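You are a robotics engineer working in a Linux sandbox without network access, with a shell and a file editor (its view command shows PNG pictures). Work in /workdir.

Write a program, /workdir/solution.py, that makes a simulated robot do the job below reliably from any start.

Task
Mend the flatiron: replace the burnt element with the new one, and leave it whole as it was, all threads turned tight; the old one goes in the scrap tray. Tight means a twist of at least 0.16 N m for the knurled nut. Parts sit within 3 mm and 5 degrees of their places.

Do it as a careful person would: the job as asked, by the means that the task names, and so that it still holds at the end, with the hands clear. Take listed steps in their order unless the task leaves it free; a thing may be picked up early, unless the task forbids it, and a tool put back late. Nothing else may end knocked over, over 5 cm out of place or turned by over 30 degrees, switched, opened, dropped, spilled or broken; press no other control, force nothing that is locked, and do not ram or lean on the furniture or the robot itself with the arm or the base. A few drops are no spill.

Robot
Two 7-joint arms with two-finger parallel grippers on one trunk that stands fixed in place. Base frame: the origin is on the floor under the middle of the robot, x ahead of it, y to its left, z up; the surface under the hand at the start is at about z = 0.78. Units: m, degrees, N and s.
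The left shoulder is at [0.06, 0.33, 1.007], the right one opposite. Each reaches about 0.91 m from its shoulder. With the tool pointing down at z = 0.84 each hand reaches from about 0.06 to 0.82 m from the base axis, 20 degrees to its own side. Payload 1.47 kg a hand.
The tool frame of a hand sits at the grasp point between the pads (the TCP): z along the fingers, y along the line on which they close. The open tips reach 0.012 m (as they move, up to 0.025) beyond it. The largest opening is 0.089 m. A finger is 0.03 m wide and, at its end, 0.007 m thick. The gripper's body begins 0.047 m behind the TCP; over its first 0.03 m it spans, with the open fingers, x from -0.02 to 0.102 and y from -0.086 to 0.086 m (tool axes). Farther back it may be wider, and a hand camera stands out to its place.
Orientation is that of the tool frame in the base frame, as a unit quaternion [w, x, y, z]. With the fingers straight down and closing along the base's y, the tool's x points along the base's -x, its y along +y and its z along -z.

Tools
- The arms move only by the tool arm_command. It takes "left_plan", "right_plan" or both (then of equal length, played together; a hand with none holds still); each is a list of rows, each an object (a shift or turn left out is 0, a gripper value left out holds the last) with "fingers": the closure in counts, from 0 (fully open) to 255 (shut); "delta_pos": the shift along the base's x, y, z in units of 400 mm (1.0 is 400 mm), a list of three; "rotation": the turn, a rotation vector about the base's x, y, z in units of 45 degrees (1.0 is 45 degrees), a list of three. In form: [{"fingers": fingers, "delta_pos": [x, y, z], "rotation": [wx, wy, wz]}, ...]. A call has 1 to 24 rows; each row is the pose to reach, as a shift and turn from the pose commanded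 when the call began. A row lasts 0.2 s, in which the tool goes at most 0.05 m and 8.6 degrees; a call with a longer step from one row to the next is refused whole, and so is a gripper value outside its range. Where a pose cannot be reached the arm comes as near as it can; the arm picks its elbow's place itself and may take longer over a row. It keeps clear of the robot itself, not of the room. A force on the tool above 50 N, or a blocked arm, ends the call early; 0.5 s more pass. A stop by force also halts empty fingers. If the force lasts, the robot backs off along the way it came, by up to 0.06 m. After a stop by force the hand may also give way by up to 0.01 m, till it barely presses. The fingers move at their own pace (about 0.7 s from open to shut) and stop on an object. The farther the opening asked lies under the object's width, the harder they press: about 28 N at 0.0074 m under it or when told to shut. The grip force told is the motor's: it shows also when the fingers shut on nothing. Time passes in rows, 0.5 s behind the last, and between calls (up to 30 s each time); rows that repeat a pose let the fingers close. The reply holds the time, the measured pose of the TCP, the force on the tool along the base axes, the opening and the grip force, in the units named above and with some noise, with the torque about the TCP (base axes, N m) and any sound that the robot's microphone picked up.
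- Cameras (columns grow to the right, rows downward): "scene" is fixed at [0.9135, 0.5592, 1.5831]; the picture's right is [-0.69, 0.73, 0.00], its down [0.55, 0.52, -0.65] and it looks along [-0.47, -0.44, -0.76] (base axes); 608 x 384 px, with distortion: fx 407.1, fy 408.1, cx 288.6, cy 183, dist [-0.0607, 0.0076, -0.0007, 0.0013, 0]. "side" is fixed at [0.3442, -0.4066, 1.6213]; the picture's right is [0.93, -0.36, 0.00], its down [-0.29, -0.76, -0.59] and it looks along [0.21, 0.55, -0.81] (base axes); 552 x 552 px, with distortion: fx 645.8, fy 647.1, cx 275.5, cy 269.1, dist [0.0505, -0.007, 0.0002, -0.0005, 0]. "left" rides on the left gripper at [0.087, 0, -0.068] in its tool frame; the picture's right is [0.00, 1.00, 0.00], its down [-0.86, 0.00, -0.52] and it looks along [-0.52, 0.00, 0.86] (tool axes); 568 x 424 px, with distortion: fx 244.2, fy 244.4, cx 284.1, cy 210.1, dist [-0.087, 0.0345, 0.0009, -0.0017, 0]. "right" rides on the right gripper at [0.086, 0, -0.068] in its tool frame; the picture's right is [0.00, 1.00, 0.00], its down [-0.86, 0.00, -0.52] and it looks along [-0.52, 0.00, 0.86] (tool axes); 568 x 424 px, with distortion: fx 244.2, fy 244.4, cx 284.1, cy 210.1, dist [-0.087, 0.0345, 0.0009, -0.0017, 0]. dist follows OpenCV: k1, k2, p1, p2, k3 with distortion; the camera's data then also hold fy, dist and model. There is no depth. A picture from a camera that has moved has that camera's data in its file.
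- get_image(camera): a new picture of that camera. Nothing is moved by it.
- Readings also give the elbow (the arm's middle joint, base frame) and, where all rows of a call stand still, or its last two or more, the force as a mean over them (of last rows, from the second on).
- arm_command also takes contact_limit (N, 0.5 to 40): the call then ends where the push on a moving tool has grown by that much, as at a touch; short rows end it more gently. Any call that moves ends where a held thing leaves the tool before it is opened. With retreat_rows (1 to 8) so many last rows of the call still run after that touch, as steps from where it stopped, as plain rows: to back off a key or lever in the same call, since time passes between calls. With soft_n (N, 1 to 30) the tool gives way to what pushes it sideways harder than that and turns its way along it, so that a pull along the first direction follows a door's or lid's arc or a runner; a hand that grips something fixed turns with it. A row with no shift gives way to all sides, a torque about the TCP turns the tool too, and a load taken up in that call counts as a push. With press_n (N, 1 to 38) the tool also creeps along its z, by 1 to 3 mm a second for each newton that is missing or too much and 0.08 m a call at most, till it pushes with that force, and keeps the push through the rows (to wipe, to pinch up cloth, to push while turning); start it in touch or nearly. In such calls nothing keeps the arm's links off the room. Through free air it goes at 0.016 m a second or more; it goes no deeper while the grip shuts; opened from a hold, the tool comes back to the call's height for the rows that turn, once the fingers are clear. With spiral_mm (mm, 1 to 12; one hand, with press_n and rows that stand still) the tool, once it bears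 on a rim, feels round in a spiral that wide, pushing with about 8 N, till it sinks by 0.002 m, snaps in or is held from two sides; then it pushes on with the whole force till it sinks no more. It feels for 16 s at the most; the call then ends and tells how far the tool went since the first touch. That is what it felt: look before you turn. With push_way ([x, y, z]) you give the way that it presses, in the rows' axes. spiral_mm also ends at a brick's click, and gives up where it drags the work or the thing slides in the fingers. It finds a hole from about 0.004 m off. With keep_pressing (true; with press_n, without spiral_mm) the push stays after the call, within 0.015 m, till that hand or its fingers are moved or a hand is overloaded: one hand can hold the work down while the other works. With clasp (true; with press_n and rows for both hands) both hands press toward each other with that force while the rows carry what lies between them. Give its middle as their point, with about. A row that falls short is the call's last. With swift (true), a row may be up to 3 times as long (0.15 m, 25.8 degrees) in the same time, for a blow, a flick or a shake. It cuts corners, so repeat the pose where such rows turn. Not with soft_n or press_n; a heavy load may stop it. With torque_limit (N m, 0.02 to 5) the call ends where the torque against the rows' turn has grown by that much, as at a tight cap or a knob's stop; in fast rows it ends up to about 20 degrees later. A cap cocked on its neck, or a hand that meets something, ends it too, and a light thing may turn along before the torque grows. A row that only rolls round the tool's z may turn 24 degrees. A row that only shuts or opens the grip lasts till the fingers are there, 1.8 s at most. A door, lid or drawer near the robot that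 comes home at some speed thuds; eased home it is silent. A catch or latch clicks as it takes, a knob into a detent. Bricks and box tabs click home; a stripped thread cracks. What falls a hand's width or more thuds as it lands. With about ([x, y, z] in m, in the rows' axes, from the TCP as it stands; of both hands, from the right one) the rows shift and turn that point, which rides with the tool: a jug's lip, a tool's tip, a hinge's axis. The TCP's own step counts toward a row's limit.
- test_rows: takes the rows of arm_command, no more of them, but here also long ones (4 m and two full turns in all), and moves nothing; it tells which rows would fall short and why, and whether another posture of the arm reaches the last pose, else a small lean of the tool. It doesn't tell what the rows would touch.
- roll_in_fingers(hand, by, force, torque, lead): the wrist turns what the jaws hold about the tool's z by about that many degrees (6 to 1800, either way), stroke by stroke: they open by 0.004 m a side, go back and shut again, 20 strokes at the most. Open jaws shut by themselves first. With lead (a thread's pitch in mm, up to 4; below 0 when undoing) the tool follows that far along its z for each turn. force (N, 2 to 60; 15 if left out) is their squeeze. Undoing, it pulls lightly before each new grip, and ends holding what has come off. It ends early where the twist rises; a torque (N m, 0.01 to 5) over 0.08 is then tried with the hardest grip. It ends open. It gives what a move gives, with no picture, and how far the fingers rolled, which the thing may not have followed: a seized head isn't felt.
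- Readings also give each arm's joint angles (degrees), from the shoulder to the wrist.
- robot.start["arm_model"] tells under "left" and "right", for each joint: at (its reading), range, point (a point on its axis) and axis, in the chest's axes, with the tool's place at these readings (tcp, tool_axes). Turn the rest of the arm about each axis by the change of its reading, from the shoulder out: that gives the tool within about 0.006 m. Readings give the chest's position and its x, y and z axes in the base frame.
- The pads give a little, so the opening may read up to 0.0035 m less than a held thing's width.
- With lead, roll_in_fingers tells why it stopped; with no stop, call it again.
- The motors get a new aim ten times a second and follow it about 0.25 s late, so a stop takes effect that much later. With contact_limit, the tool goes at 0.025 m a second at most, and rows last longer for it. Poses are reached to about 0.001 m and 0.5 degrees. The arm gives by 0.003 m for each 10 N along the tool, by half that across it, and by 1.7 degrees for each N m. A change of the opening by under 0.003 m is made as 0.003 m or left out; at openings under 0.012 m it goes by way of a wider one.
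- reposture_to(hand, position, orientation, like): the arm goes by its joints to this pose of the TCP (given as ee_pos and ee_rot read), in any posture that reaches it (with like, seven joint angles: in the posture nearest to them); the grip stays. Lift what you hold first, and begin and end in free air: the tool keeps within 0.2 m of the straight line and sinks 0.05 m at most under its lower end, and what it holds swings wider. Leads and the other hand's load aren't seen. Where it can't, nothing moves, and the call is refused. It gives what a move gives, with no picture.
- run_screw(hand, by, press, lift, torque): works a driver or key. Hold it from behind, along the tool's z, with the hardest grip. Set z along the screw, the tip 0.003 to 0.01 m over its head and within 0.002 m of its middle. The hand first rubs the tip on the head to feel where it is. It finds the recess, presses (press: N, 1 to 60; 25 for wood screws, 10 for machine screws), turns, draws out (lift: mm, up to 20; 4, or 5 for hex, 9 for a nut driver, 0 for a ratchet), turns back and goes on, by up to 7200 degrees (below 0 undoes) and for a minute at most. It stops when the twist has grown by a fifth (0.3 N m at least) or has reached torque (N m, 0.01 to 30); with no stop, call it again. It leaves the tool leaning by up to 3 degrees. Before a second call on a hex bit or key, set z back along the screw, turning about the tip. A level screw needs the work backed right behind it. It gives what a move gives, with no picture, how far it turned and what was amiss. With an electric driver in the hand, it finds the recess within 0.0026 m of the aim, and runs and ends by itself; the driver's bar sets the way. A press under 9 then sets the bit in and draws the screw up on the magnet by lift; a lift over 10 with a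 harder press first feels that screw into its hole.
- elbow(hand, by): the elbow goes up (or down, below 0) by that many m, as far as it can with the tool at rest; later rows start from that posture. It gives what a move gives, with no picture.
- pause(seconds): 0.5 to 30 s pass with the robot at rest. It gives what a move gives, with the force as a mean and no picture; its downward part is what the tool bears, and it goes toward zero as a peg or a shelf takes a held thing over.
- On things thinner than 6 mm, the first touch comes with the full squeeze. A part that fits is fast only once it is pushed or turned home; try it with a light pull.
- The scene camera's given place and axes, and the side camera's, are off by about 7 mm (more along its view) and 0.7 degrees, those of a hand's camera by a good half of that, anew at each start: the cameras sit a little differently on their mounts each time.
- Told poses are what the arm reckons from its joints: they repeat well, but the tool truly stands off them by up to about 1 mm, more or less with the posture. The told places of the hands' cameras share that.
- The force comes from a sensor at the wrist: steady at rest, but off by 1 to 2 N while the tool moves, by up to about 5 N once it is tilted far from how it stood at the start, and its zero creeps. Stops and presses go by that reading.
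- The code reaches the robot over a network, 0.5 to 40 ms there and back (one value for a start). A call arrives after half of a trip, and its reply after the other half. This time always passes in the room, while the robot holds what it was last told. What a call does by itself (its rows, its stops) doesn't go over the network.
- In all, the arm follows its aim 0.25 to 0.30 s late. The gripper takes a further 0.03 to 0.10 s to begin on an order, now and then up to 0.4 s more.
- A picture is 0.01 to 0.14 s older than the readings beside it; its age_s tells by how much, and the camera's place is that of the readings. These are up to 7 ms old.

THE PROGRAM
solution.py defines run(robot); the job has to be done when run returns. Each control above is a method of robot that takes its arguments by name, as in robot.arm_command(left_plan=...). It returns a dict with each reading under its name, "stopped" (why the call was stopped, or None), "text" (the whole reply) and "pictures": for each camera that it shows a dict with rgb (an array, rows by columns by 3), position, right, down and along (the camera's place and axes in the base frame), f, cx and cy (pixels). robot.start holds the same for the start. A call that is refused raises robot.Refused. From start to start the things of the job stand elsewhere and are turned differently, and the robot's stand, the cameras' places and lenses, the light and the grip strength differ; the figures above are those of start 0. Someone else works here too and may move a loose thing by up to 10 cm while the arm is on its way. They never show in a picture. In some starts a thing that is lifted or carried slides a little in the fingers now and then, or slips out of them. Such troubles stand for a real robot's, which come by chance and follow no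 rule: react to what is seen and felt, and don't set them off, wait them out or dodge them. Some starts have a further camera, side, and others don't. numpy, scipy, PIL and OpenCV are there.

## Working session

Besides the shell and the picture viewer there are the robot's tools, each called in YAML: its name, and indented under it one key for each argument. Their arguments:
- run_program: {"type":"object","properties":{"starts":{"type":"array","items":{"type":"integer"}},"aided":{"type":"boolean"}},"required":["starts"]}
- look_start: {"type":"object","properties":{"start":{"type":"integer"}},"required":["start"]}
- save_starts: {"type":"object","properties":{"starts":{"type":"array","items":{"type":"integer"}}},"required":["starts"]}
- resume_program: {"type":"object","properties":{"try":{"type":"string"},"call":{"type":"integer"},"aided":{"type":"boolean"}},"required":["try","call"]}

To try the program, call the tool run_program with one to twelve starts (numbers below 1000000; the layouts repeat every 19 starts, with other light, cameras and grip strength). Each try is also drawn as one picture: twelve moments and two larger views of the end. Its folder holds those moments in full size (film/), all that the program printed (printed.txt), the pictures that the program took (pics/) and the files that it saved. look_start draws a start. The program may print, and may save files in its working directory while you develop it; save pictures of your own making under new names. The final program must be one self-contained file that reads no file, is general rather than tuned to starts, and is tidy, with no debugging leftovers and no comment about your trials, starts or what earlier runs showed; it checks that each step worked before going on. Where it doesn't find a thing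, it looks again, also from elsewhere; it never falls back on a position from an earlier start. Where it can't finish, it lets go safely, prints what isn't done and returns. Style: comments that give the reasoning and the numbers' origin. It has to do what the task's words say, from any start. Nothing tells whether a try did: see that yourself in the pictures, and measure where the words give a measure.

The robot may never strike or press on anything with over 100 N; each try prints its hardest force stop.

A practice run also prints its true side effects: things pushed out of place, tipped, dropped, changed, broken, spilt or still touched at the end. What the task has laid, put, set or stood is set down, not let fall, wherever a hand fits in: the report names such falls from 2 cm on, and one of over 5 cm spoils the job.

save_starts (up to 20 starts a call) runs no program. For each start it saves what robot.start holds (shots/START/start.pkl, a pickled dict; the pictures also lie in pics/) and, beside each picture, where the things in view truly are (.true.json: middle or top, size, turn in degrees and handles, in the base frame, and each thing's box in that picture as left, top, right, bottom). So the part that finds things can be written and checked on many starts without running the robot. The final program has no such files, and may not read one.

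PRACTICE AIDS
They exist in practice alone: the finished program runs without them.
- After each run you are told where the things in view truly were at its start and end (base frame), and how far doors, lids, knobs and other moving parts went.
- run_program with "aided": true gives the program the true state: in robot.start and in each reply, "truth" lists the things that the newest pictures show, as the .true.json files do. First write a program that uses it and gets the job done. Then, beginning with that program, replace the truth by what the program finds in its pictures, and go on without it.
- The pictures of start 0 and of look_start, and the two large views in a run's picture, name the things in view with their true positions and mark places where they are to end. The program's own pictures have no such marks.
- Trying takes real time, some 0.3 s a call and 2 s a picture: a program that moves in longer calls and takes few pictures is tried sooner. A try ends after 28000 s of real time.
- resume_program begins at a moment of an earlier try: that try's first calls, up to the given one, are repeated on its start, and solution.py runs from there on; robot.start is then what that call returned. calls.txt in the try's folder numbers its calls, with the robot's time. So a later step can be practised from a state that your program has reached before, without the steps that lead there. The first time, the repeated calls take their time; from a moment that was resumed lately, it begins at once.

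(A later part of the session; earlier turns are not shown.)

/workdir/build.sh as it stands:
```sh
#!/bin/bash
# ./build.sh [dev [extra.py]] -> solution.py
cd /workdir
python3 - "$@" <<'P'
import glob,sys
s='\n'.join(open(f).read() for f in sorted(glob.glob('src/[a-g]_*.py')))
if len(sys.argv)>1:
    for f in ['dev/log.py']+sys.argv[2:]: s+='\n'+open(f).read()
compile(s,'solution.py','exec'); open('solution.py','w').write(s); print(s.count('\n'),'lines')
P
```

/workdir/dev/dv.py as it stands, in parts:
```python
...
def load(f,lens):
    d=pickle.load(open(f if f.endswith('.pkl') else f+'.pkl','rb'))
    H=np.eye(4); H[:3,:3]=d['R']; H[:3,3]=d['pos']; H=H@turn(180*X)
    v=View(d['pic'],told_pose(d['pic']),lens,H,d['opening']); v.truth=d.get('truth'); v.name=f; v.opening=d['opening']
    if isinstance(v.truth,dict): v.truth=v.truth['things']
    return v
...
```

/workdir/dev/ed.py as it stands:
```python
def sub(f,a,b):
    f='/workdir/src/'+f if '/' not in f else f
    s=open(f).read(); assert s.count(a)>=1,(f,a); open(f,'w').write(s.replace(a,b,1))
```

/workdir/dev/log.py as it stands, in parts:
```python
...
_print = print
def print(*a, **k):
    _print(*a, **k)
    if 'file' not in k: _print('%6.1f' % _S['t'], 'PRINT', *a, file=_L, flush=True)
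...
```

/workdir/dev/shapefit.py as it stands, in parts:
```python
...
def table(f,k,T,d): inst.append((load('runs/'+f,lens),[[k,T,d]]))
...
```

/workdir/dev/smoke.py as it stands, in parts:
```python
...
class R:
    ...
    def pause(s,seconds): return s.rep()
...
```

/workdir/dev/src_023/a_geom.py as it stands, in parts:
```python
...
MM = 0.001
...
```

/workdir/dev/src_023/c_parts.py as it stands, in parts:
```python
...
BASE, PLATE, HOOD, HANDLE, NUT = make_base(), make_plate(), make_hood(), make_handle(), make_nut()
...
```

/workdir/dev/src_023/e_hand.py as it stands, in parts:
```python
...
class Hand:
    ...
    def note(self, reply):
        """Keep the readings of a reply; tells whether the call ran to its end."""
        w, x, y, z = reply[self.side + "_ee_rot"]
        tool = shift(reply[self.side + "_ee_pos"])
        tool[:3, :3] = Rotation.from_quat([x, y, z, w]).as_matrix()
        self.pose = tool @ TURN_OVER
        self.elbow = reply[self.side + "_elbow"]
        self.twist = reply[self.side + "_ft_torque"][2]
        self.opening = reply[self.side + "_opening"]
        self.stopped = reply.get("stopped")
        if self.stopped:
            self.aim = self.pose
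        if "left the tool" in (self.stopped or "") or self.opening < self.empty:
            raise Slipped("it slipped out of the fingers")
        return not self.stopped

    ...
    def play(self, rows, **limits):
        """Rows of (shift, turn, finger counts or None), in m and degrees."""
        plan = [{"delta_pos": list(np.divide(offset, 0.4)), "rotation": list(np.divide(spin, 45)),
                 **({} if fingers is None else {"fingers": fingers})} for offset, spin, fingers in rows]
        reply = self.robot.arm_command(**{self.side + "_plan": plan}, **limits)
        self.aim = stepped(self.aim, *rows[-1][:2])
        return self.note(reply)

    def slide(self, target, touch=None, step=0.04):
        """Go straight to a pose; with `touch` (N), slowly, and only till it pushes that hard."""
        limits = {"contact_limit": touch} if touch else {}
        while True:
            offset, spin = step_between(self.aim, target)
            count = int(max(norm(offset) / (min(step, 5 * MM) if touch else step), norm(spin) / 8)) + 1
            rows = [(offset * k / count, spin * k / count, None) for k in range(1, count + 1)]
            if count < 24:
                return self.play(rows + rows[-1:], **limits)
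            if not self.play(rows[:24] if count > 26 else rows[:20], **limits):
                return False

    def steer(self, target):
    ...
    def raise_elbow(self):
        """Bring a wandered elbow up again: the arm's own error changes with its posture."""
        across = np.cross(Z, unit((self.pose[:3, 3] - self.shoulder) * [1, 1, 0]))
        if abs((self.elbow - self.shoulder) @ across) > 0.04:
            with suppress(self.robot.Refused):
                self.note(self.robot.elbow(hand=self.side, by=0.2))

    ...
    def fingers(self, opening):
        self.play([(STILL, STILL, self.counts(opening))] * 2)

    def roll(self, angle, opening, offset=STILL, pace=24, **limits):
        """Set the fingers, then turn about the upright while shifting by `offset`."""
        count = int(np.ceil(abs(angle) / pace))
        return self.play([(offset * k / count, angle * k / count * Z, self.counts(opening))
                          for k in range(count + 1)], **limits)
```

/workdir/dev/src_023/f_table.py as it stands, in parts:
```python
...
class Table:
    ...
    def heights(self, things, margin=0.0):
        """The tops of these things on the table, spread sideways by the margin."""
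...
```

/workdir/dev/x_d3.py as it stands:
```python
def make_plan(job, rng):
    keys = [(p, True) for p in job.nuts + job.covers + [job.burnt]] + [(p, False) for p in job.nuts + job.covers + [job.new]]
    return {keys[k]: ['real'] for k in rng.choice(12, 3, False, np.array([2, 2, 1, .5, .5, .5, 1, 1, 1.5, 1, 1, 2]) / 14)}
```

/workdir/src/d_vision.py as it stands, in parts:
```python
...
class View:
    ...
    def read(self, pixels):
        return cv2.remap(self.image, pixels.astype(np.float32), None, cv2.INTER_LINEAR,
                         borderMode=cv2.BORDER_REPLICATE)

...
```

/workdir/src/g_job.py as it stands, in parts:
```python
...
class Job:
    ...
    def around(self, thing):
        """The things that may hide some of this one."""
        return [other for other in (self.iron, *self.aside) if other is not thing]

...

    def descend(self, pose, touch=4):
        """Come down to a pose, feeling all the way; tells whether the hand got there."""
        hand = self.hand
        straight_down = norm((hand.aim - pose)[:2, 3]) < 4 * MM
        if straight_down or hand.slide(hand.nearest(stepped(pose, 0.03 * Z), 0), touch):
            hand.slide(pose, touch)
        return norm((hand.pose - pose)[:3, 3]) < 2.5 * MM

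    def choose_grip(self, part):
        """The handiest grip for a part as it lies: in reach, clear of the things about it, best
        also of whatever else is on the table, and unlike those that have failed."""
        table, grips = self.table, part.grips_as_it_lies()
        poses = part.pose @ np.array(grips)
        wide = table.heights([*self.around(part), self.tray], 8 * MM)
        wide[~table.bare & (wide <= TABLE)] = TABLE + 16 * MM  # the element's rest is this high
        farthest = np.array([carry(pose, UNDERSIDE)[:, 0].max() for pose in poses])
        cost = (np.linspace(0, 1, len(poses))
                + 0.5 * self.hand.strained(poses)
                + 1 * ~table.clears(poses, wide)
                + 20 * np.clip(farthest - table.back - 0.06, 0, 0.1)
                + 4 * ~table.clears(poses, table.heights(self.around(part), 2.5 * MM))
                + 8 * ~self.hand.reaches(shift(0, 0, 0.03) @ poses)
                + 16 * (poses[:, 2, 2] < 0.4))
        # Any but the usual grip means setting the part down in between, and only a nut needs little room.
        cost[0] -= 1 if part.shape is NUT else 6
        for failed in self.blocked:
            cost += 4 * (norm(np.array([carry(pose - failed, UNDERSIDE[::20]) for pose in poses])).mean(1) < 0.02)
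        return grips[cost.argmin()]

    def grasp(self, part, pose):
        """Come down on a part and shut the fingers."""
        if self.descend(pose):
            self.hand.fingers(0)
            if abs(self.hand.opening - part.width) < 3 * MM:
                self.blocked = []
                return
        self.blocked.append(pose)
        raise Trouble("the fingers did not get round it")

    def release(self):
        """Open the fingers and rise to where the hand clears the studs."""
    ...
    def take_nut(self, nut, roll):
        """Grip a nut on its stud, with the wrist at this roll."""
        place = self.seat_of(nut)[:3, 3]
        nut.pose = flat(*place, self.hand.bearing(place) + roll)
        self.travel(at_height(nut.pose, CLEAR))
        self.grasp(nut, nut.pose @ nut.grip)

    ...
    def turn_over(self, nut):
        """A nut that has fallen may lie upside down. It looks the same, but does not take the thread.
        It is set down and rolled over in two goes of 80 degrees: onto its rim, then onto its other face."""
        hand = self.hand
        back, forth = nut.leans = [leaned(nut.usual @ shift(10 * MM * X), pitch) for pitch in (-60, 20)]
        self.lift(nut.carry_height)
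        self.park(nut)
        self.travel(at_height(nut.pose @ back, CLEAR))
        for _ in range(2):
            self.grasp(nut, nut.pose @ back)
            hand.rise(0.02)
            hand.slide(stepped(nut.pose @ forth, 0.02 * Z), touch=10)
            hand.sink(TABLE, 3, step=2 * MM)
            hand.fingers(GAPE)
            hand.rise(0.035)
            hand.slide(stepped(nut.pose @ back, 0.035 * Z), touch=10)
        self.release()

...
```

```bash
cd /workdir; cat > /tmp/e.py <<'P'
exec(open('/workdir/dev/ed.py').read())
sub('e_hand.py','''        self.stopped = reply.get("stopped")
        if self.stopped:
            self.aim = self.pose
''','''        self.stopped = reply.get("stopped")
        self.short = "out of reach" in reply.get("text", "")
        if self.stopped or self.short:
            self.aim = self.pose
''')
sub('e_hand.py','''            if not self.play(rows[:24] if count > 26 else rows[:20], **limits):
                return False
''','''            if not self.play(rows[:24] if count > 26 else rows[:20], **limits) or self.short:
                return not self.stopped
''')
sub('e_hand.py','''        """Keep the readings of a reply; tells whether the call ran to its end."""''','''        """Keep the readings of a reply; tells whether the call ran without a stop."""''')
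sub('g_job.py','''    def descend(self, pose, touch=4):
        """Come down to a pose, feeling all the way; tells whether the hand got there."""
''','''    def descend(self, pose, within=2.5 * MM, touch=4):
        """Come down to a pose, feeling all the way; tells whether the hand got there."""
''')
sub('g_job.py','''[:3, 3]) < 2.5 * MM

    def choose_grip''','''[:3, 3]) < within

    def choose_grip''')
sub('g_job.py','''        if self.descend(pose):
            self.hand.fingers(0)
''','''        loose_nut = part.shape is NUT and part in self.aside  # may be taken higher up, beside something low
        if self.descend(pose, (8 if part.on_edge else 4.5 if loose_nut else 2.5) * MM):
            self.hand.fingers(0)
''')
sub('g_job.py','''        wide = table.heights([*self.around(part), self.tray], 8 * MM)
''','''        things = [*self.around(part), self.tray]
        wide = table.heights(things, 8 * MM)
''')
sub('g_job.py','''table.heights(self.around(part), 2.5 * MM))''','''table.heights(things, 2.5 * MM))''')
sub('g_job.py','''0.02 * Z), touch=10)
            hand.sink''','''0.02 * Z), touch=10)
            hand.raise_elbow()
            hand.sink''')
P
python3 /tmp/e.py; grep -n "descend(" src/*; python3 - <<'P'
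import pickle
s=pickle.load(open('/workdir/runs/010_start1/start.pkl','rb')); print(list(s)); print(repr(s.get('text'))[:1500])
P
```

```text
src/g_job.py:303:    def descend(self, pose, within=2.5 * MM, touch=4):
src/g_job.py:336:        if self.descend(pose, (8 if part.on_edge else 4.5 if loose_nut else 2.5) * MM):
src/g_job.py:408:        if self.descend(stepped(target, 5 * MM * Z)):
['stopped', 'text', 'time_s', 'left_ee_pos', 'left_ee_rot', 'left_force', 'left_ft_torque', 'left_opening', 'left_grasp_force', 'left_joint angles', 'left_elbow', 'right_ee_pos', 'right_ee_rot', 'right_force', 'right_ft_torque', 'right_opening', 'right_grasp_force', 'right_joint angles', 'right_elbow', 'chest position', 'chest axes', 'truth', 'pictures', 'arm_model']
'time_s: 0.0\nleft_ee_pos: [0.3292, 0.2124, 1.1527]\nleft_ee_rot: [0.0, 0.0, 1.0, 0.0]\nleft_force: [0.0, 0.0, 0.0]\nleft_ft_torque: [0.0, 0.0, 0.0]\nleft_opening: 0.0888\nleft_grasp_force: 0.1\nleft_joint angles: [78.6, -42.4, -31.0, 114.6, -20.8, 102.6, -130.1]\nleft_elbow: [0.0538, 0.496, 1.254]\nright_ee_pos: [0.3768, -0.106, 1.1311]\nright_ee_rot: [-0.001, 0.0, 1.0, 0.0]\nright_force: [0.0, 0.0, 0.0]\nright_ft_torque: [0.0, 0.0, 0.0]\nright_opening: 0.0888\nright_grasp_force: 0.1\nright_joint angles: [52.3, -16.7, -13.9, 106.5, -3.9, 89.7, -141.0]\nright_elbow: [0.048, -0.3661, 1.302]\nchest position: [-0.0003, -0.0, 1.0071]\nchest axes: [[1.0, -0.0002, 0.0], [0.0002, 1.0, 0.0], [0.0, 0.0, 1.0]]'
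```

```bash
cd /workdir; cat > dev/x_m.py <<'P'
# after the job: measure the twist that it takes to loosen each nut again
_stepsm = Job.steps
def _measure(job):
    for nut in job.nuts:
        h = job.hand; job.take_nut(nut, -90); h.note(job.robot.pause(seconds=1)); zero = h.twist; tw = []
        for _ in range(12): h.roll(1.5, 0, pace=1); tw.append(zero - h.twist)
        _print('loosening twist', np.round(tw, 2)); job.release()
Job.steps = lambda self: _stepsm(self) + [('measuring', partial(_measure, self))]
P
./build.sh && timeout 500 python3 dev/smoke.py 1 2>&1 | tail -2; ./build.sh dev dev/x_drop.py dev/x_d3.py dev/x_m.py
```

```text
1622 lines
The flatiron is mended, and the burnt element is in the scrap tray.
674.9999999999995 58
1769 lines
```

run_program:
  starts: [1031,1032,1033,1034,1035,1036,1037,1026,1027,1028,1029,1030]
  aided: true

```text
start 1031: the program ran to its end; ended at 1644 s after 888 calls; force stops 0; side effects: none; picture: runs/025_start1031/film.png
truly, at the start (base frame, m): flatiron base middle [0.641, 0.144, 0.843], turned -61.0 degrees; new element middle [0.641, 0.389, 0.805], turned -32.0 degrees; chrome hood middle [0.641, 0.144, 0.812], turned -61.0 degrees; red flatiron handle middle [0.632, 0.161, 0.853], turned -61.0 degrees; knurled nut middle [0.613, 0.197, 0.894], turned -61.0 degrees; knurled nut middle [0.661, 0.109, 0.894], turned -61.0 degrees; scrap top [0.655, -0.186, 0.784], turned -82.0 degrees; scrap tray middle [0.655, -0.186, 0.791], turned -82.0 degrees
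truly, at the end (base frame, m): flatiron base middle [0.637, 0.141, 0.843], turned -60.0 degrees; new element middle [0.637, 0.141, 0.8], turned -60.0 degrees; chrome hood middle [0.637, 0.14, 0.812], turned -60.0 degrees; red flatiron handle middle [0.627, 0.158, 0.853], turned -60.0 degrees; knurled nut middle [0.608, 0.193, 0.894], turned 153.0 degrees; knurled nut middle [0.658, 0.106, 0.894], turned 52.0 degrees; burnt element middle [0.656, -0.197, 0.792], turned -82.0 degrees; scrap top [0.655, -0.186, 0.784], turned -82.0 degrees; element rest middle [0.649, 0.423, 0.788], turned -77.0 degrees
SCENARIO real nut
nut: INJECTED
nut: the fingers did not get round it
nut: the fingers did not get round it
nut: the fingers did not get round it
SCENARIO real nut
nut: INJECTED
SCENARIO real pressure plate
pressure plate: INJECTED
nut: it slid past the thread, and has been turned over
nut: its holes did not find the studs
loosening twist [0.14 0.15 0.1  0.06 0.08 0.07 0.07 0.04 0.05 0.03 0.05 0.03]
loosening twist [0.15 0.14 0.09 0.09 0.07 0.05 0.01 0.02 0.12 0.13 0.15 0.17]
The flatiron is mended, and the burnt element is in the scrap tray.
end t 1643.8 pictures 118

start 1032: the program ran to its end; ended at 1296 s after 626 calls; force stops 0; side effects: none; picture: runs/025_start1032/film.png
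truly, at the start (base frame, m): flatiron base middle [0.712, 0.124, 0.843], turned -100.0 degrees; new element middle [0.737, 0.375, 0.804], turned -126.0 degrees; chrome hood middle [0.712, 0.124, 0.812], turned -100.0 degrees; red flatiron handle middle [0.715, 0.143, 0.853], turned -100.0 degrees; knurled nut middle [0.722, 0.183, 0.894], turned -100.0 degrees; knurled nut middle [0.705, 0.084, 0.894], turned -100.0 degrees; scrap top [0.741, -0.152, 0.784], turned -90.0 degrees
truly, at the end (base frame, m): flatiron base middle [0.694, 0.131, 0.843], turned -99.0 degrees; new element middle [0.693, 0.131, 0.8], turned -99.0 degrees; chrome hood middle [0.693, 0.13, 0.812], turned -99.0 degrees; red flatiron handle middle [0.697, 0.15, 0.853], turned -99.0 degrees; knurled nut middle [0.703, 0.189, 0.894], turned 90.0 degrees; knurled nut middle [0.687, 0.091, 0.894], turned 148.0 degrees; burnt element middle [0.741, -0.156, 0.792], turned -88.0 degrees; scrap top [0.741, -0.152, 0.784], turned -90.0 degrees
SCENARIO real nut
nut: INJECTED
SCENARIO real pressure plate
pressure plate: INJECTED
SCENARIO real nut
nut: INJECTED
nut: the fingers did not get round it
nut: the fingers did not get round it
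loosening twist [0.24 0.2  0.16 0.16 0.14 0.12 0.12 0.11 0.1  0.09 0.07 0.07]
loosening twist [0.23 0.22 0.19 0.13 0.17 0.14 0.12 0.08 0.1  0.11 0.08 0.07]
The flatiron is mended, and the burnt element is in the scrap tray.
end t 1295.5 pictures 89

start 1033: the program ran to its end; ended at 1271 s after 655 calls; force stops 0; side effects: none; picture: runs/025_start1033/film.png
truly, at the start (base frame, m): flatiron base middle [0.611, 0.102, 0.843], turned -74.0 degrees; new element middle [0.651, 0.438, 0.8], turned 149.0 degrees; chrome hood middle [0.611, 0.102, 0.812], turned -74.0 degrees; red flatiron handle middle [0.606, 0.12, 0.853], turned -74.0 degrees; knurled nut middle [0.595, 0.159, 0.894], turned -74.0 degrees; knurled nut middle [0.623, 0.063, 0.894], turned -74.0 degrees; scrap top [0.641, -0.238, 0.784], turned -85.0 degrees; grey silicone mat middle [0.612, 0.102, 0.782], turned -74.0 degrees
truly, at the end (base frame, m): flatiron base middle [0.611, 0.103, 0.843], turned -74.0 degrees; new element middle [0.61, 0.103, 0.8], turned -74.0 degrees; chrome hood middle [0.611, 0.103, 0.812], turned -75.0 degrees; red flatiron handle middle [0.606, 0.122, 0.853], turned -74.0 degrees; knurled nut middle [0.595, 0.161, 0.894], turned 151.0 degrees; knurled nut middle [0.622, 0.064, 0.894], turned 82.0 degrees; burnt element middle [0.641, -0.252, 0.792], turned -85.0 degrees; scrap top [0.641, -0.238, 0.784], turned -85.0 degrees; element rest middle [0.7, 0.416, 0.788], turned -90.0 degrees
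SCENARIO real nut
nut: INJECTED
SCENARIO real hood
hood: INJECTED
new element: it slipped out of the fingers
SCENARIO real handle
handle: INJECTED
nut: it slid past the thread, and has been turned over
loosening twist [0.18 0.15 0.13 0.11 0.11 0.12 0.1  0.09 0.08 0.08 0.08 0.07]
loosening twist [0.3  0.26 0.27 0.21 0.22 0.23 0.18 0.17 0.18 0.15 0.15 0.15]
The flatiron is mended, and the burnt element is in the scrap tray.
end t 1271.0 pictures 80

start 1034: the program ran to its end; ended at 779 s after 256 calls; force stops 0; side effects: none; picture: runs/025_start1034/film.png
truly, at the start (base frame, m): flatiron base middle [0.641, 0.2, 0.843], turned -99.0 degrees; new element middle [0.615, 0.516, 0.804], turned 161.0 degrees; chrome hood middle [0.641, 0.2, 0.812], turned -99.0 degrees; red flatiron handle middle [0.644, 0.218, 0.853], turned -99.0 degrees; knurled nut middle [0.65, 0.259, 0.894], turned -99.0 degrees; knurled nut middle [0.635, 0.16, 0.894], turned -99.0 degrees; scrap top [0.603, -0.07, 0.784], turned -89.0 degrees; element rest middle [0.665, 0.488, 0.788], turned -73.0 degrees; scrap tray middle [0.603, -0.07, 0.791], turned -89.0 degrees; grey silicone mat middle [0.641, 0.2, 0.782], turned -99.0 degrees; plastic cup middle [0.83, 0.57, 0.83], turned -90.0 degrees
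truly, at the end (base frame, m): flatiron base middle [0.641, 0.2, 0.843], turned -99.0 degrees; new element middle [0.613, 0.533, 0.804], turned 159.0 degrees; chrome hood middle [0.641, 0.2, 0.812], turned -99.0 degrees; red flatiron handle middle [0.644, 0.219, 0.853], turned -99.0 degrees; knurled nut middle [0.663, 0.281, 0.862], turned -25.0 degrees; knurled nut middle [0.635, 0.16, 0.894], turned -99.0 degrees; scrap top [0.603, -0.07, 0.784], turned -89.0 degrees; grey silicone mat middle [0.641, 0.2, 0.782], turned -99.0 degrees; element rest middle [0.665, 0.488, 0.788], turned -73.0 degrees
truly, parts that move: large fibre router front antenna turns from 4 (shut) to 95 (open) degrees: 4.4 at the start, 4.4 to 4.4 on the way, 4.4 at the end; bit case lid turns from 0 (shut) to 165 (open) degrees: -0 at the start, -0 to -0 on the way, -0 at the end
SCENARIO real nut
nut: INJECTED
nut: the fingers did not get round it
nut: the fingers did not get round it
nut: the fingers did not get round it
nut: the fingers did not get round it
nut: the fingers did not get round it
nut: the fingers did not get round it
nut: the fingers did not get round it
nut: the fingers did not get round it
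nut: the fingers did not get round it
Stopped: the nut could not be put in its place. Not done: taking off the nut, taking off the nut, taking off the handle, taking off the hood, taking off the pressure plate, scrapping the burnt element, fitting the new element, fitting the pressure plate, fitting the hood, fitting the handle, screwing a nut on, screwing a nut on, measuring.
end t 779.4 pictures 54

start 1035: the program ran to its end; ended at 1076 s after 551 calls; force stops 0; side effects: none; picture: runs/025_start1035/film.png
truly, at the start (base frame, m): flatiron base middle [0.586, 0.191, 0.843], turned -70.0 degrees; new element middle [0.592, 0.486, 0.805], turned -62.0 degrees; chrome hood middle [0.586, 0.191, 0.812], turned -70.0 degrees; red flatiron handle middle [0.58, 0.209, 0.853], turned -70.0 degrees; knurled nut middle [0.566, 0.247, 0.894], turned -70.0 degrees; knurled nut middle [0.6, 0.153, 0.894], turned -70.0 degrees; scrap top [0.547, -0.097, 0.784], turned -88.0 degrees; scrap tray middle [0.547, -0.097, 0.791], turned -88.0 degrees; grey silicone mat middle [0.586, 0.191, 0.782], turned -70.0 degrees
truly, at the end (base frame, m): flatiron base middle [0.586, 0.192, 0.843], turned -70.0 degrees; new element middle [0.587, 0.192, 0.8], turned -70.0 degrees; chrome hood middle [0.587, 0.192, 0.812], turned -70.0 degrees; red flatiron handle middle [0.58, 0.209, 0.853], turned -70.0 degrees; knurled nut middle [0.566, 0.248, 0.894], turned 135.0 degrees; knurled nut middle [0.6, 0.154, 0.894], turned 129.0 degrees; burnt element middle [0.548, -0.107, 0.792], turned -88.0 degrees; scrap top [0.547, -0.097, 0.784], turned -88.0 degrees; grey silicone mat middle [0.586, 0.191, 0.782], turned -70.0 degrees; element rest middle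 [0.633, 0.482, 0.788], turned -95.0 degrees
truly, parts that move: large fibre router front antenna turns from 4 (shut) to 95 (open) degrees: 4.4 at the start, 4.4 to 4.4 on the way, 4.4 at the end; bit case lid turns from 0 (shut) to 165 (open) degrees: -0 at the start, -0 to -0 on the way, -0 at the end
SCENARIO real handle
handle: INJECTED
SCENARIO real burnt element
burnt element: INJECTED
SCENARIO real handle
handle: INJECTED
nut: the fingers did not get round it
loosening twist [0.14 0.1  0.09 0.05 0.02 0.   0.1  0.15 0.14 0.12 0.17 0.12]
loosening twist [ 0.19  0.17  0.11  0.13  0.11  0.1   0.08  0.07  0.05  0.02 -0.03 -0.03]
The flatiron is mended, and the burnt element is in the scrap tray.
end t 1075.9 pictures 69

start 1036: the program ran to its end; ended at 1476 s after 748 calls; force stops 0; side effects: none; picture: runs/025_start1036/film.png
truly, at the start (base frame, m): flatiron base middle [0.707, 0.108, 0.843], turned -78.0 degrees; new element middle [0.697, 0.428, 0.804], turned 152.0 degrees; chrome hood middle [0.707, 0.108, 0.812], turned -78.0 degrees; red flatiron handle middle [0.703, 0.127, 0.853], turned -78.0 degrees; knurled nut middle [0.694, 0.167, 0.894], turned -78.0 degrees; knurled nut middle [0.715, 0.069, 0.894], turned -78.0 degrees; scrap top [0.746, -0.197, 0.784], turned -85.0 degrees; grey silicone mat middle [0.707, 0.108, 0.782], turned -78.0 degrees
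truly, at the end (base frame, m): flatiron base middle [0.683, 0.118, 0.843], turned -78.0 degrees; new element middle [0.683, 0.118, 0.8], turned -78.0 degrees; chrome hood middle [0.684, 0.118, 0.812], turned -78.0 degrees; red flatiron handle middle [0.68, 0.137, 0.853], turned -77.0 degrees; knurled nut middle [0.671, 0.176, 0.894], turned -23.0 degrees; knurled nut middle [0.692, 0.078, 0.894], turned 146.0 degrees; burnt element middle [0.748, -0.202, 0.792], turned -83.0 degrees; scrap top [0.746, -0.197, 0.784], turned -85.0 degrees
SCENARIO real nut
nut: INJECTED
SCENARIO real new element
new element: INJECTED
SCENARIO real handle
handle: INJECTED
nut: the fingers did not get round it
nut: it slid past the thread, and has been turned over
nut: the fingers did not get round it
loosening twist [0.14 0.1  0.11 0.12 0.1  0.07 0.1  0.08 0.08 0.06 0.05 0.05]
loosening twist [0.21 0.19 0.19 0.15 0.16 0.15 0.15 0.11 0.1  0.1  0.1  0.1 ]
The flatiron is mended, and the burnt element is in the scrap tray.
end t 1476.0 pictures 94

start 1037: the program ran to its end; ended at 1113 s after 590 calls; force stops 0; side effects: none; picture: runs/025_start1037/film.png
truly, at the start (base frame, m): flatiron base middle [0.523, 0.102, 0.843], turned -93.0 degrees; new element middle [0.619, 0.405, 0.802], turned -171.0 degrees; chrome hood middle [0.523, 0.102, 0.812], turned -93.0 degrees; red flatiron handle middle [0.525, 0.121, 0.853], turned -93.0 degrees; knurled nut middle [0.527, 0.161, 0.894], turned -93.0 degrees; knurled nut middle [0.521, 0.062, 0.894], turned -93.0 degrees; scrap top [0.59, -0.216, 0.784], turned -80.0 degrees; scrap tray middle [0.59, -0.216, 0.791], turned -80.0 degrees; grey silicone mat middle [0.523, 0.102, 0.782], turned -93.0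 degrees
truly, at the end (base frame, m): flatiron base middle [0.524, 0.103, 0.843], turned -93.0 degrees; new element middle [0.525, 0.103, 0.8], turned -93.0 degrees; chrome hood middle [0.524, 0.102, 0.812], turned -93.0 degrees; red flatiron handle middle [0.526, 0.122, 0.853], turned -93.0 degrees; knurled nut middle [0.527, 0.162, 0.894], turned 99.0 degrees; knurled nut middle [0.522, 0.063, 0.894], turned 112.0 degrees; burnt element middle [0.592, -0.229, 0.792], turned -80.0 degrees; scrap top [0.59, -0.216, 0.784], turned -80.0 degrees; element rest middle [0.628, 0.362, 0.788], turned -80.0 degrees; grey silicone mat middle [0.524, 0.102, 0.782], turned -93.0 degrees
truly, parts that move: large fibre router front antenna turns from 4 (shut) to 95 (open) degrees: 4.4 at the start, 4.4 to 4.4 on the way, 4.4 at the end
SCENARIO real nut
nut: INJECTED
SCENARIO real new element
new element: INJECTED
SCENARIO real nut
nut: INJECTED
loosening twist [0.27 0.22 0.23 0.19 0.18 0.19 0.14 0.15 0.09 0.1  0.08 0.07]
loosening twist [0.13 0.17 0.25 0.24 0.23 0.15 0.16 0.16 0.13 0.13 0.1  0.11]
The flatiron is mended, and the burnt element is in the scrap tray.
end t 1112.8 pictures 76

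start 1026: the program ran to its end; ended at 1074 s after 559 calls; force stops 0; side effects: none; picture: runs/025_start1026/film.png
truly, at the start (base frame, m): flatiron base middle [0.539, 0.17, 0.843], turned -91.0 degrees; new element middle [0.489, 0.404, 0.8], turned 176.0 degrees; chrome hood middle [0.539, 0.17, 0.812], turned -91.0 degrees; red flatiron handle middle [0.54, 0.189, 0.853], turned -91.0 degrees; knurled nut middle [0.54, 0.23, 0.894], turned -91.0 degrees; knurled nut middle [0.538, 0.13, 0.894], turned -91.0 degrees; scrap top [0.537, -0.113, 0.784], turned -91.0 degrees; element rest middle [0.553, 0.438, 0.788], turned -65.0 degrees; grey silicone mat middle [0.539, 0.17, 0.782], turned -91.0 degrees; scrap tray middle [0.537, -0.113, 0.791], turned -91.0 degrees; plastic cup middle [0.73, 0.57, 0.83], turned -90.0 degrees; flatiron leaflet middle [0.82, 0.267, 0.913], turned -78.0 degrees
truly, at the end (base frame, m): flatiron base middle [0.538, 0.172, 0.843], turned -91.0 degrees; new element middle [0.538, 0.172, 0.8], turned -91.0 degrees; chrome hood middle [0.539, 0.171, 0.812], turned -91.0 degrees; red flatiron handle middle [0.539, 0.191, 0.853], turned -91.0 degrees; knurled nut middle [0.54, 0.231, 0.894], turned 58.0 degrees; knurled nut middle [0.537, 0.131, 0.894], turned 73.0 degrees; burnt element middle [0.537, -0.122, 0.792], turned -91.0 degrees; scrap top [0.537, -0.113, 0.784], turned -91.0 degrees; element rest middle [0.553, 0.438, 0.788], turned -64.0 degrees; grey silicone mat middle [0.539, 0.171, 0.782], turned -91.0 degrees
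SCENARIO real nut
nut: INJECTED
SCENARIO real handle
handle: INJECTED
SCENARIO real nut
nut: INJECTED
loosening twist [0.14 0.12 0.12 0.11 0.11 0.1  0.09 0.09 0.08 0.07 0.06 0.07]
loosening twist [0.17 0.13 0.11 0.08 0.13 0.09 0.1  0.09 0.07 0.06 0.06 0.04]
The flatiron is mended, and the burnt element is in the scrap tray.
end t 1074.4 pictures 69

start 1027: the program ran to its end; ended at 1246 s after 622 calls; force stops 0; side effects: none; picture: runs/025_start1027/film.png
truly, at the start (base frame, m): flatiron base middle [0.667, 0.179, 0.843], turned -81.0 degrees; new element middle [0.609, 0.426, 0.801], turned 139.0 degrees; chrome hood middle [0.667, 0.179, 0.812], turned -81.0 degrees; red flatiron handle middle [0.664, 0.198, 0.853], turned -81.0 degrees; knurled nut middle [0.657, 0.238, 0.894], turned -81.0 degrees; knurled nut middle [0.674, 0.139, 0.894], turned -81.0 degrees; scrap top [0.628, -0.1, 0.784], turned -80.0 degrees; scrap tray middle [0.628, -0.1, 0.791], turned -80.0 degrees
truly, at the end (base frame, m): flatiron base middle [0.667, 0.179, 0.843], turned -81.0 degrees; new element middle [0.668, 0.179, 0.8], turned -81.0 degrees; chrome hood middle [0.668, 0.178, 0.812], turned -81.0 degrees; red flatiron handle middle [0.665, 0.198, 0.853], turned -81.0 degrees; knurled nut middle [0.658, 0.238, 0.894], turned 28.0 degrees; knurled nut middle [0.674, 0.139, 0.894], turned 125.0 degrees; burnt element middle [0.631, -0.11, 0.792], turned -80.0 degrees; scrap top [0.628, -0.1, 0.784], turned -80.0 degrees; element rest middle [0.665, 0.498, 0.788], turned -92.0 degrees
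truly, parts that move: large fibre router front antenna turns from 4 (shut) to 95 (open) degrees: 4.4 at the start, 4.4 to 4.4 on the way, 4.4 at the end
SCENARIO real nut
nut: INJECTED
SCENARIO real new element
new element: INJECTED
SCENARIO real nut
nut: INJECTED
nut: it slid past the thread, and has been turned over
loosening twist [0.15 0.14 0.12 0.1  0.1  0.08 0.08 0.06 0.01 0.08 0.16 0.16]
loosening twist [0.29 0.24 0.18 0.19 0.17 0.16 0.14 0.1  0.09 0.08 0.1  0.11]
The flatiron is mended, and the burnt element is in the scrap tray.
end t 1245.7 pictures 80

start 1028: the program ran to its end; ended at 198 s after 67 calls; force stops 0; side effects: none; picture: runs/025_start1028/film.png
truly, at the start (base frame, m): flatiron base middle [0.731, 0.202, 0.843], turned -93.0 degrees; new element middle [0.702, 0.558, 0.804], turned 164.0 degrees; chrome hood middle [0.731, 0.202, 0.812], turned -93.0 degrees; red flatiron handle middle [0.732, 0.221, 0.853], turned -93.0 degrees; knurled nut middle [0.734, 0.261, 0.894], turned -93.0 degrees; knurled nut middle [0.729, 0.161, 0.894], turned -93.0 degrees; scrap top [0.692, -0.136, 0.784], turned -76.0 degrees
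truly, at the end (base frame, m): flatiron base middle [0.714, 0.204, 0.843], turned -93.0 degrees; new element middle [0.702, 0.558, 0.804], turned 164.0 degrees; chrome hood middle [0.714, 0.204, 0.812], turned -93.0 degrees; red flatiron handle middle [0.715, 0.223, 0.853], turned -93.0 degrees; knurled nut middle [0.717, 0.264, 0.894], turned -93.0 degrees; knurled nut middle [0.712, 0.164, 0.894], turned -93.0 degrees; scrap top [0.692, -0.136, 0.784], turned -76.0 degrees
truly, parts that move: large fibre router front antenna turns from 4 (shut) to 95 (open) degrees: 4.4 at the start, 4.4 to 4.4 on the way, 4.4 at the end
Stopped: there is no room on the table for the parts. Not done: finding the things, taking off the nut, taking off the nut, taking off the handle, taking off the hood, taking off the pressure plate, scrapping the burnt element, fitting the new element, fitting the pressure plate, fitting the hood, fitting the handle, screwing a nut on, screwing a nut on, measuring.
end t 197.6 pictures 18

start 1029: the program ran to its end; ended at 974 s after 503 calls; force stops 0; side effects: none; picture: runs/025_start1029/film.png
truly, at the start (base frame, m): flatiron base middle [0.607, 0.152, 0.843], turned -104.0 degrees; new element middle [0.554, 0.41, 0.798], turned 114.0 degrees; chrome hood middle [0.607, 0.152, 0.812], turned -104.0 degrees; red flatiron handle middle [0.612, 0.171, 0.853], turned -104.0 degrees; knurled nut middle [0.621, 0.21, 0.894], turned -104.0 degrees; knurled nut middle [0.598, 0.113, 0.894], turned -104.0 degrees; scrap top [0.538, -0.157, 0.784], turned -98.0 degrees; element rest middle [0.621, 0.443, 0.788], turned -73.0 degrees; scrap tray middle [0.538, -0.157, 0.791], turned -98.0 degrees; grey silicone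 mat middle [0.607, 0.152, 0.782], turned -104.0 degrees; plastic cup middle [0.78, 0.52, 0.83], turned -90.0 degrees
truly, at the end (base frame, m): flatiron base middle [0.605, 0.154, 0.843], turned -103.0 degrees; new element middle [0.605, 0.155, 0.8], turned -103.0 degrees; chrome hood middle [0.605, 0.154, 0.812], turned -103.0 degrees; red flatiron handle middle [0.61, 0.173, 0.853], turned -103.0 degrees; knurled nut middle [0.619, 0.212, 0.894], turned 83.0 degrees; knurled nut middle [0.596, 0.115, 0.894], turned 80.0 degrees; burnt element middle [0.538, -0.166, 0.792], turned -98.0 degrees; scrap top [0.538, -0.157, 0.784], turned -98.0 degrees; element rest middle [0.618, 0.448, 0.788], turned -72.0 degrees; grey silicone mat middle [0.607, 0.152, 0.782], turned -104.0 degrees
truly, parts that move: large fibre router front antenna turns from 4 (shut) to 95 (open) degrees: 4.4 at the start, 4.4 to 4.4 on the way, 4.4 at the end; large fibre router power button slides from 0 (shut) to 2 (open) mm: -0 at the start, -0 to -0 on the way, -0 at the end; bit case lid turns from 0 (shut) to 165 (open) degrees: -0 at the start, -0 to -0 on the way, -0 at the end
SCENARIO real handle
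handle: INJECTED
SCENARIO real hood
hood: INJECTED
SCENARIO real handle
handle: INJECTED
loosening twist [0.21 0.16 0.11 0.17 0.15 0.13 0.09 0.12 0.09 0.08 0.09 0.09]
loosening twist [0.25 0.23 0.22 0.11 0.15 0.11 0.11 0.11 0.09 0.08 0.1  0.1 ]
The flatiron is mended, and the burnt element is in the scrap tray.
end t 974.0 pictures 62

start 1030: the program ran to its end; ended at 1110 s after 552 calls; force stops 0; side effects: none; picture: runs/025_start1030/film.png
truly, at the start (base frame, m): flatiron base middle [0.624, 0.218, 0.843], turned -89.0 degrees; new element middle [0.585, 0.477, 0.802], turned 145.0 degrees; chrome hood middle [0.624, 0.218, 0.812], turned -89.0 degrees; red flatiron handle middle [0.624, 0.237, 0.853], turned -89.0 degrees; knurled nut middle [0.623, 0.277, 0.894], turned -89.0 degrees; knurled nut middle [0.624, 0.178, 0.894], turned -89.0 degrees; scrap top [0.636, -0.054, 0.784], turned -98.0 degrees; scrap tray middle [0.636, -0.054, 0.791], turned -98.0 degrees; grey silicone mat middle [0.624, 0.218, 0.782], turned -89.0 degrees
truly, at the end (base frame, m): flatiron base middle [0.623, 0.219, 0.843], turned -90.0 degrees; new element middle [0.623, 0.219, 0.8], turned -90.0 degrees; chrome hood middle [0.623, 0.218, 0.812], turned -90.0 degrees; red flatiron handle middle [0.623, 0.238, 0.853], turned -90.0 degrees; knurled nut middle [0.622, 0.278, 0.894], turned 52.0 degrees; knurled nut middle [0.623, 0.178, 0.894], turned 116.0 degrees; burnt element middle [0.635, -0.062, 0.792], turned -98.0 degrees; scrap top [0.636, -0.054, 0.784], turned -98.0 degrees; element rest middle [0.619, 0.487, 0.788], turned -75.0 degrees; grey silicone mat middle [0.624, 0.218, 0.782], turned -89.0 degrees
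truly, parts that move: large fibre router front antenna turns from 4 (shut) to 95 (open) degrees: 4.4 at the start, 4.4 to 4.4 on the way, 4.4 at the end
SCENARIO real nut
nut: INJECTED
SCENARIO real pressure plate
pressure plate: INJECTED
SCENARIO real new element
new element: INJECTED
handle: it slipped out of the fingers
loosening twist [0.17 0.14 0.1  0.08 0.12 0.08 0.08 0.05 0.07 0.06 0.06 0.05]
loosening twist [0.2  0.17 0.13 0.14 0.12 0.1  0.12 0.1  0.1  0.08 0.07 0.05]
The flatiron is mended, and the burnt element is in the scrap tray.
end t 1109.8 pictures 67
```

```bash
cd /workdir; for r in 1031 1032 1033 1035 1036 1037 1026 1027 1029 1030; do echo == $r;  awk '/TIGHTEN/{f=1;s=""} f&&/ tz /{for(i=1;i<NF;i++)if($i=="tz")s=s" "$(i+1)} f&&/=>/{print "tz" s; f=0}' runs/025_start$r/log.txt | cut -c1-200; grep loosening runs/025_start$r/printed.txt;  grep -m1 -o "op 2[45].. 2[0-9]\.[0-9]\|op 2[456].. 3[0-9]\.[0-9]" runs/025_start$r/log.txt; done; L=$(grep -n SCREW_ON runs/025_start1026/log.txt | head -1 | cut -d: -f1); sed -n "$L,+40p" runs/025_start1026/log.txt | sed -E 's/ +/ /g; s/\[ /[/g' | cut -c1-170 | tail -26
```

```text
== 1031
tz 0.0 0.06 0.06 0.18 0.28
tz -0.02 0.14 0.15 0.2
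loosening twist [0.14 0.15 0.1  0.06 0.08 0.07 0.07 0.04 0.05 0.03 0.05 0.03]
loosening twist [0.15 0.14 0.09 0.09 0.07 0.05 0.01 0.02 0.12 0.13 0.15 0.17]
op 25.1 27.9
== 1032
tz -0.01 0.12 0.31
tz -0.02 0.07 0.0 0.1 0.3
loosening twist [0.24 0.2  0.16 0.16 0.14 0.12 0.12 0.11 0.1  0.09 0.07 0.07]
loosening twist [0.23 0.22 0.19 0.13 0.17 0.14 0.12 0.08 0.1  0.11 0.08 0.07]
op 24.0 27.7
== 1033
tz 0.02 0.11 0.12 0.11 0.08 0.13 0.18 0.17 0.24
tz 0.01 0.09 0.0 0.24
loosening twist [0.18 0.15 0.13 0.11 0.11 0.12 0.1  0.09 0.08 0.08 0.08 0.07]
loosening twist [0.3  0.26 0.27 0.21 0.22 0.23 0.18 0.17 0.18 0.15 0.15 0.15]
op 25.2 28.1
== 1035
tz 0.01 0.14 0.16 0.16 0.12 0.09 0.09 0.17 0.22
tz 0.0 0.05 0.07 0.15 0.2 0.27
loosening twist [0.14 0.1  0.09 0.05 0.02 0.   0.1  0.15 0.14 0.12 0.17 0.12]
loosening twist [ 0.19  0.17  0.11  0.13  0.11  0.1   0.08  0.07  0.05  0.02 -0.03 -0.03]
op 25.5 28.5
== 1036
tz 0.01 0.07 0.12 0.14 0.19 0.22
tz -0.01 0.07 0.02 0.19 0.2
loosening twist [0.14 0.1  0.11 0.12 0.1  0.07 0.1  0.08 0.08 0.06 0.05 0.05]
loosening twist [0.21 0.19 0.19 0.15 0.16 0.15 0.15 0.11 0.1  0.1  0.1  0.1 ]
op 24.1 27.9
== 1037
tz -0.01 0.05 0.07 0.32
tz -0.01 0.09 0.11 0.13 0.13 0.07 -0.01 0.14 0.16 0.16 0.27
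loosening twist [0.27 0.22 0.23 0.19 0.18 0.19 0.14 0.15 0.09 0.1  0.08 0.07]
loosening twist [0.13 0.17 0.25 0.24 0.23 0.15 0.16 0.16 0.13 0.13 0.1  0.11]
op 25.9 27.9
== 1026
tz 0.01 0.09 0.01 0.22
tz 0.0 0.07 0.07 0.16 0.22
loosening twist [0.14 0.12 0.12 0.11 0.11 0.1  0.09 0.09 0.08 0.07 0.06 0.07]
loosening twist [0.17 0.13 0.11 0.08 0.13 0.09 0.1  0.09 0.07 0.06 0.06 0.04]
op 25.6 27.8
== 1027
tz -0.01 0.08 0.06 0.05 0.13 0.11 0.16 0.19 0.26
tz 0.0 0.07 0.29
loosening twist [0.15 0.14 0.12 0.1  0.1  0.08 0.08 0.06 0.01 0.08 0.16 0.16]
loosening twist [0.29 0.24 0.18 0.19 0.17 0.16 0.14 0.1  0.09 0.08 0.1  0.11]
op 25.6 28.3
== 1029
tz -0.01 0.06 0.07 0.19 0.19 0.29
tz 0.01 0.04 0.08 0.18 0.19 0.23
loosening twist [0.21 0.16 0.11 0.17 0.15 0.13 0.09 0.12 0.09 0.08 0.09 0.09]
loosening twist [0.25 0.23 0.22 0.11 0.15 0.11 0.11 0.11 0.09 0.08 0.1  0.1 ]
op 25.1 28.5
== 1030
tz 0.0 0.1 0.01 0.19 0.25
tz 0.01 0.06 0.08 0.16 0.22
loosening twist [0.17 0.14 0.1  0.08 0.12 0.08 0.08 0.05 0.07 0.06 0.06 0.05]
loosening twist [0.2  0.17 0.13 0.14 0.12 0.1  0.12 0.1  0.1  0.08 0.07 0.05]
op 25.2 27.6
 800.2 . (539.2 231.2 917.3 | -171.7 -0.0 0.1) lag [-0.5 -0.4 0.2] F [-0.4 -1.5 0. ] tz 0.03 op 24.8 27.7 q [-2 15 -159] 
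 804.0 . (539.6 231.1 917.5 | 148.5 -0.1 -0.2) lag [-0.1 -0.5 0.4] F [-0.1 -0.3 0. ] tz 0.0 op 33.3 0.1 q [14 -3 160] 
 808.5 . (539.8 231.3 916.8 | -171.7 0.0 -0.1) lag [0.1 -0.3 0.6] F [0.3 -0.3 0.1] tz -0.02 op 24.8 28.1 q [-2 15 -158] 
 812.4 . (539.9 231.7 916.7 | 148.4 0.0 -0.0) lag [0.2 0.1 0.5] F [0. -0.2 -0.1] tz 0.0 op 33.3 0.1 q [15 -3 160] 
 816.4 . (539.3 231.3 915.7 | -103.3 0.0 0.0) lag [-0.4 -0.3 0.2] F [-0.7 0.2 0.1] tz -0.21 op 24.8 28.1 q [1 11 -90] stopped in row 14 : the torque grew by the amount as
 816.4 TIGHTEN nut
 817.6 . (539.4 231.3 915.8 | -92.9 0.0 0.0) lag [0.1 0. 0.1] F [-0.1 -0.4 0. ] tz 0.01 op 33.3 0.1 q [2 10 -80] 
 818.9 . (539.3 231.4 915.8 | -96.8 0.0 0.0) lag [0. 0.1 0.1] F [-0.4 -0.1 0.1] tz 0.09 op 25.6 27.8 q [2 10 -84] 
 820.1 . (539.3 231.4 915.8 | -101.1 0.0 0.0) lag [0. 0.1 0.1] F [-0.2 -0.1 0. ] tz 0.01 op 25.3 27.8 q [1 11 -88] 
 821.2 . (539.4 231.7 915.8 | -104.7 0.0 0.0) lag [0.1 0.4 0.1] F [0.1 -0.2 -0.1] tz 0.22 op 24.8 28.2 q [1 11 -92] 
 821.2 => True cpu 0.0
 821.2 => True cpu 0.1
 821.2 RELEASE
 822.4 . (539.4 231.7 915.8 | -104.7 0.0 0.0) lag [0.1 0.4 0.1] F [0. -0.3 -0.2] tz 0.02 op 55.2 0.1 q [1 11 -92] 
 823.4 . (539.8 230.8 950.1 | -104.8 0.0 0.2) lag [0.5 -0.5 0.1] F [-0.4 -0.5 0.1] tz 0.0 op 55.2 0.1 q [1 11 -92] 
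 823.4 FASTEN nut
 823.4 TRANSFER nut
 823.4 RELEASE
 823.4 FIND iron
 824.5 . (538.6 181.4 949.9 | -91.1 -0.0 -0.2) lag [0.2 -0.2 -0.1] F [-0.2 -0.1 0.1] tz 0.0 op 55.2 0.2 q [5 13 -73] 
 825.6 . (538.5 181.6 950.1 | -91.1 0.0 0.0) lag [0.1 -0. 0.1] F [-0.3 -0.2 -0.1] tz 0.01 op 55.2 0.0 q [5 13 -73] 
 825.6 look 59
 825.6 FIT iron [59] g1 score 0.57 tone 0.49 seen 438 (538.5 181.8 784.0 | -91.6 0.0 0.0) ERR [0.2 0.3 -0. ] yaw 0.4 tilt 0
 825.6 FIND nut
 827.2 . (538.2 181.8 984.7 | -91.1 0.0 0.0) lag [-0.2 0.2 -0.3] F [0. -0.1 -0.2] tz 0.0 op 55.2 0.0 q [5 13 -73] 
 828.3 . (593.5 315.5 985.2 | -80.0 -0.1 0.1) lag [0.5 1.7 0.2] F [-0.4 -0.3 -0.7] tz 0.0 op 55.2 0.0 q [1 0 -78] 
```

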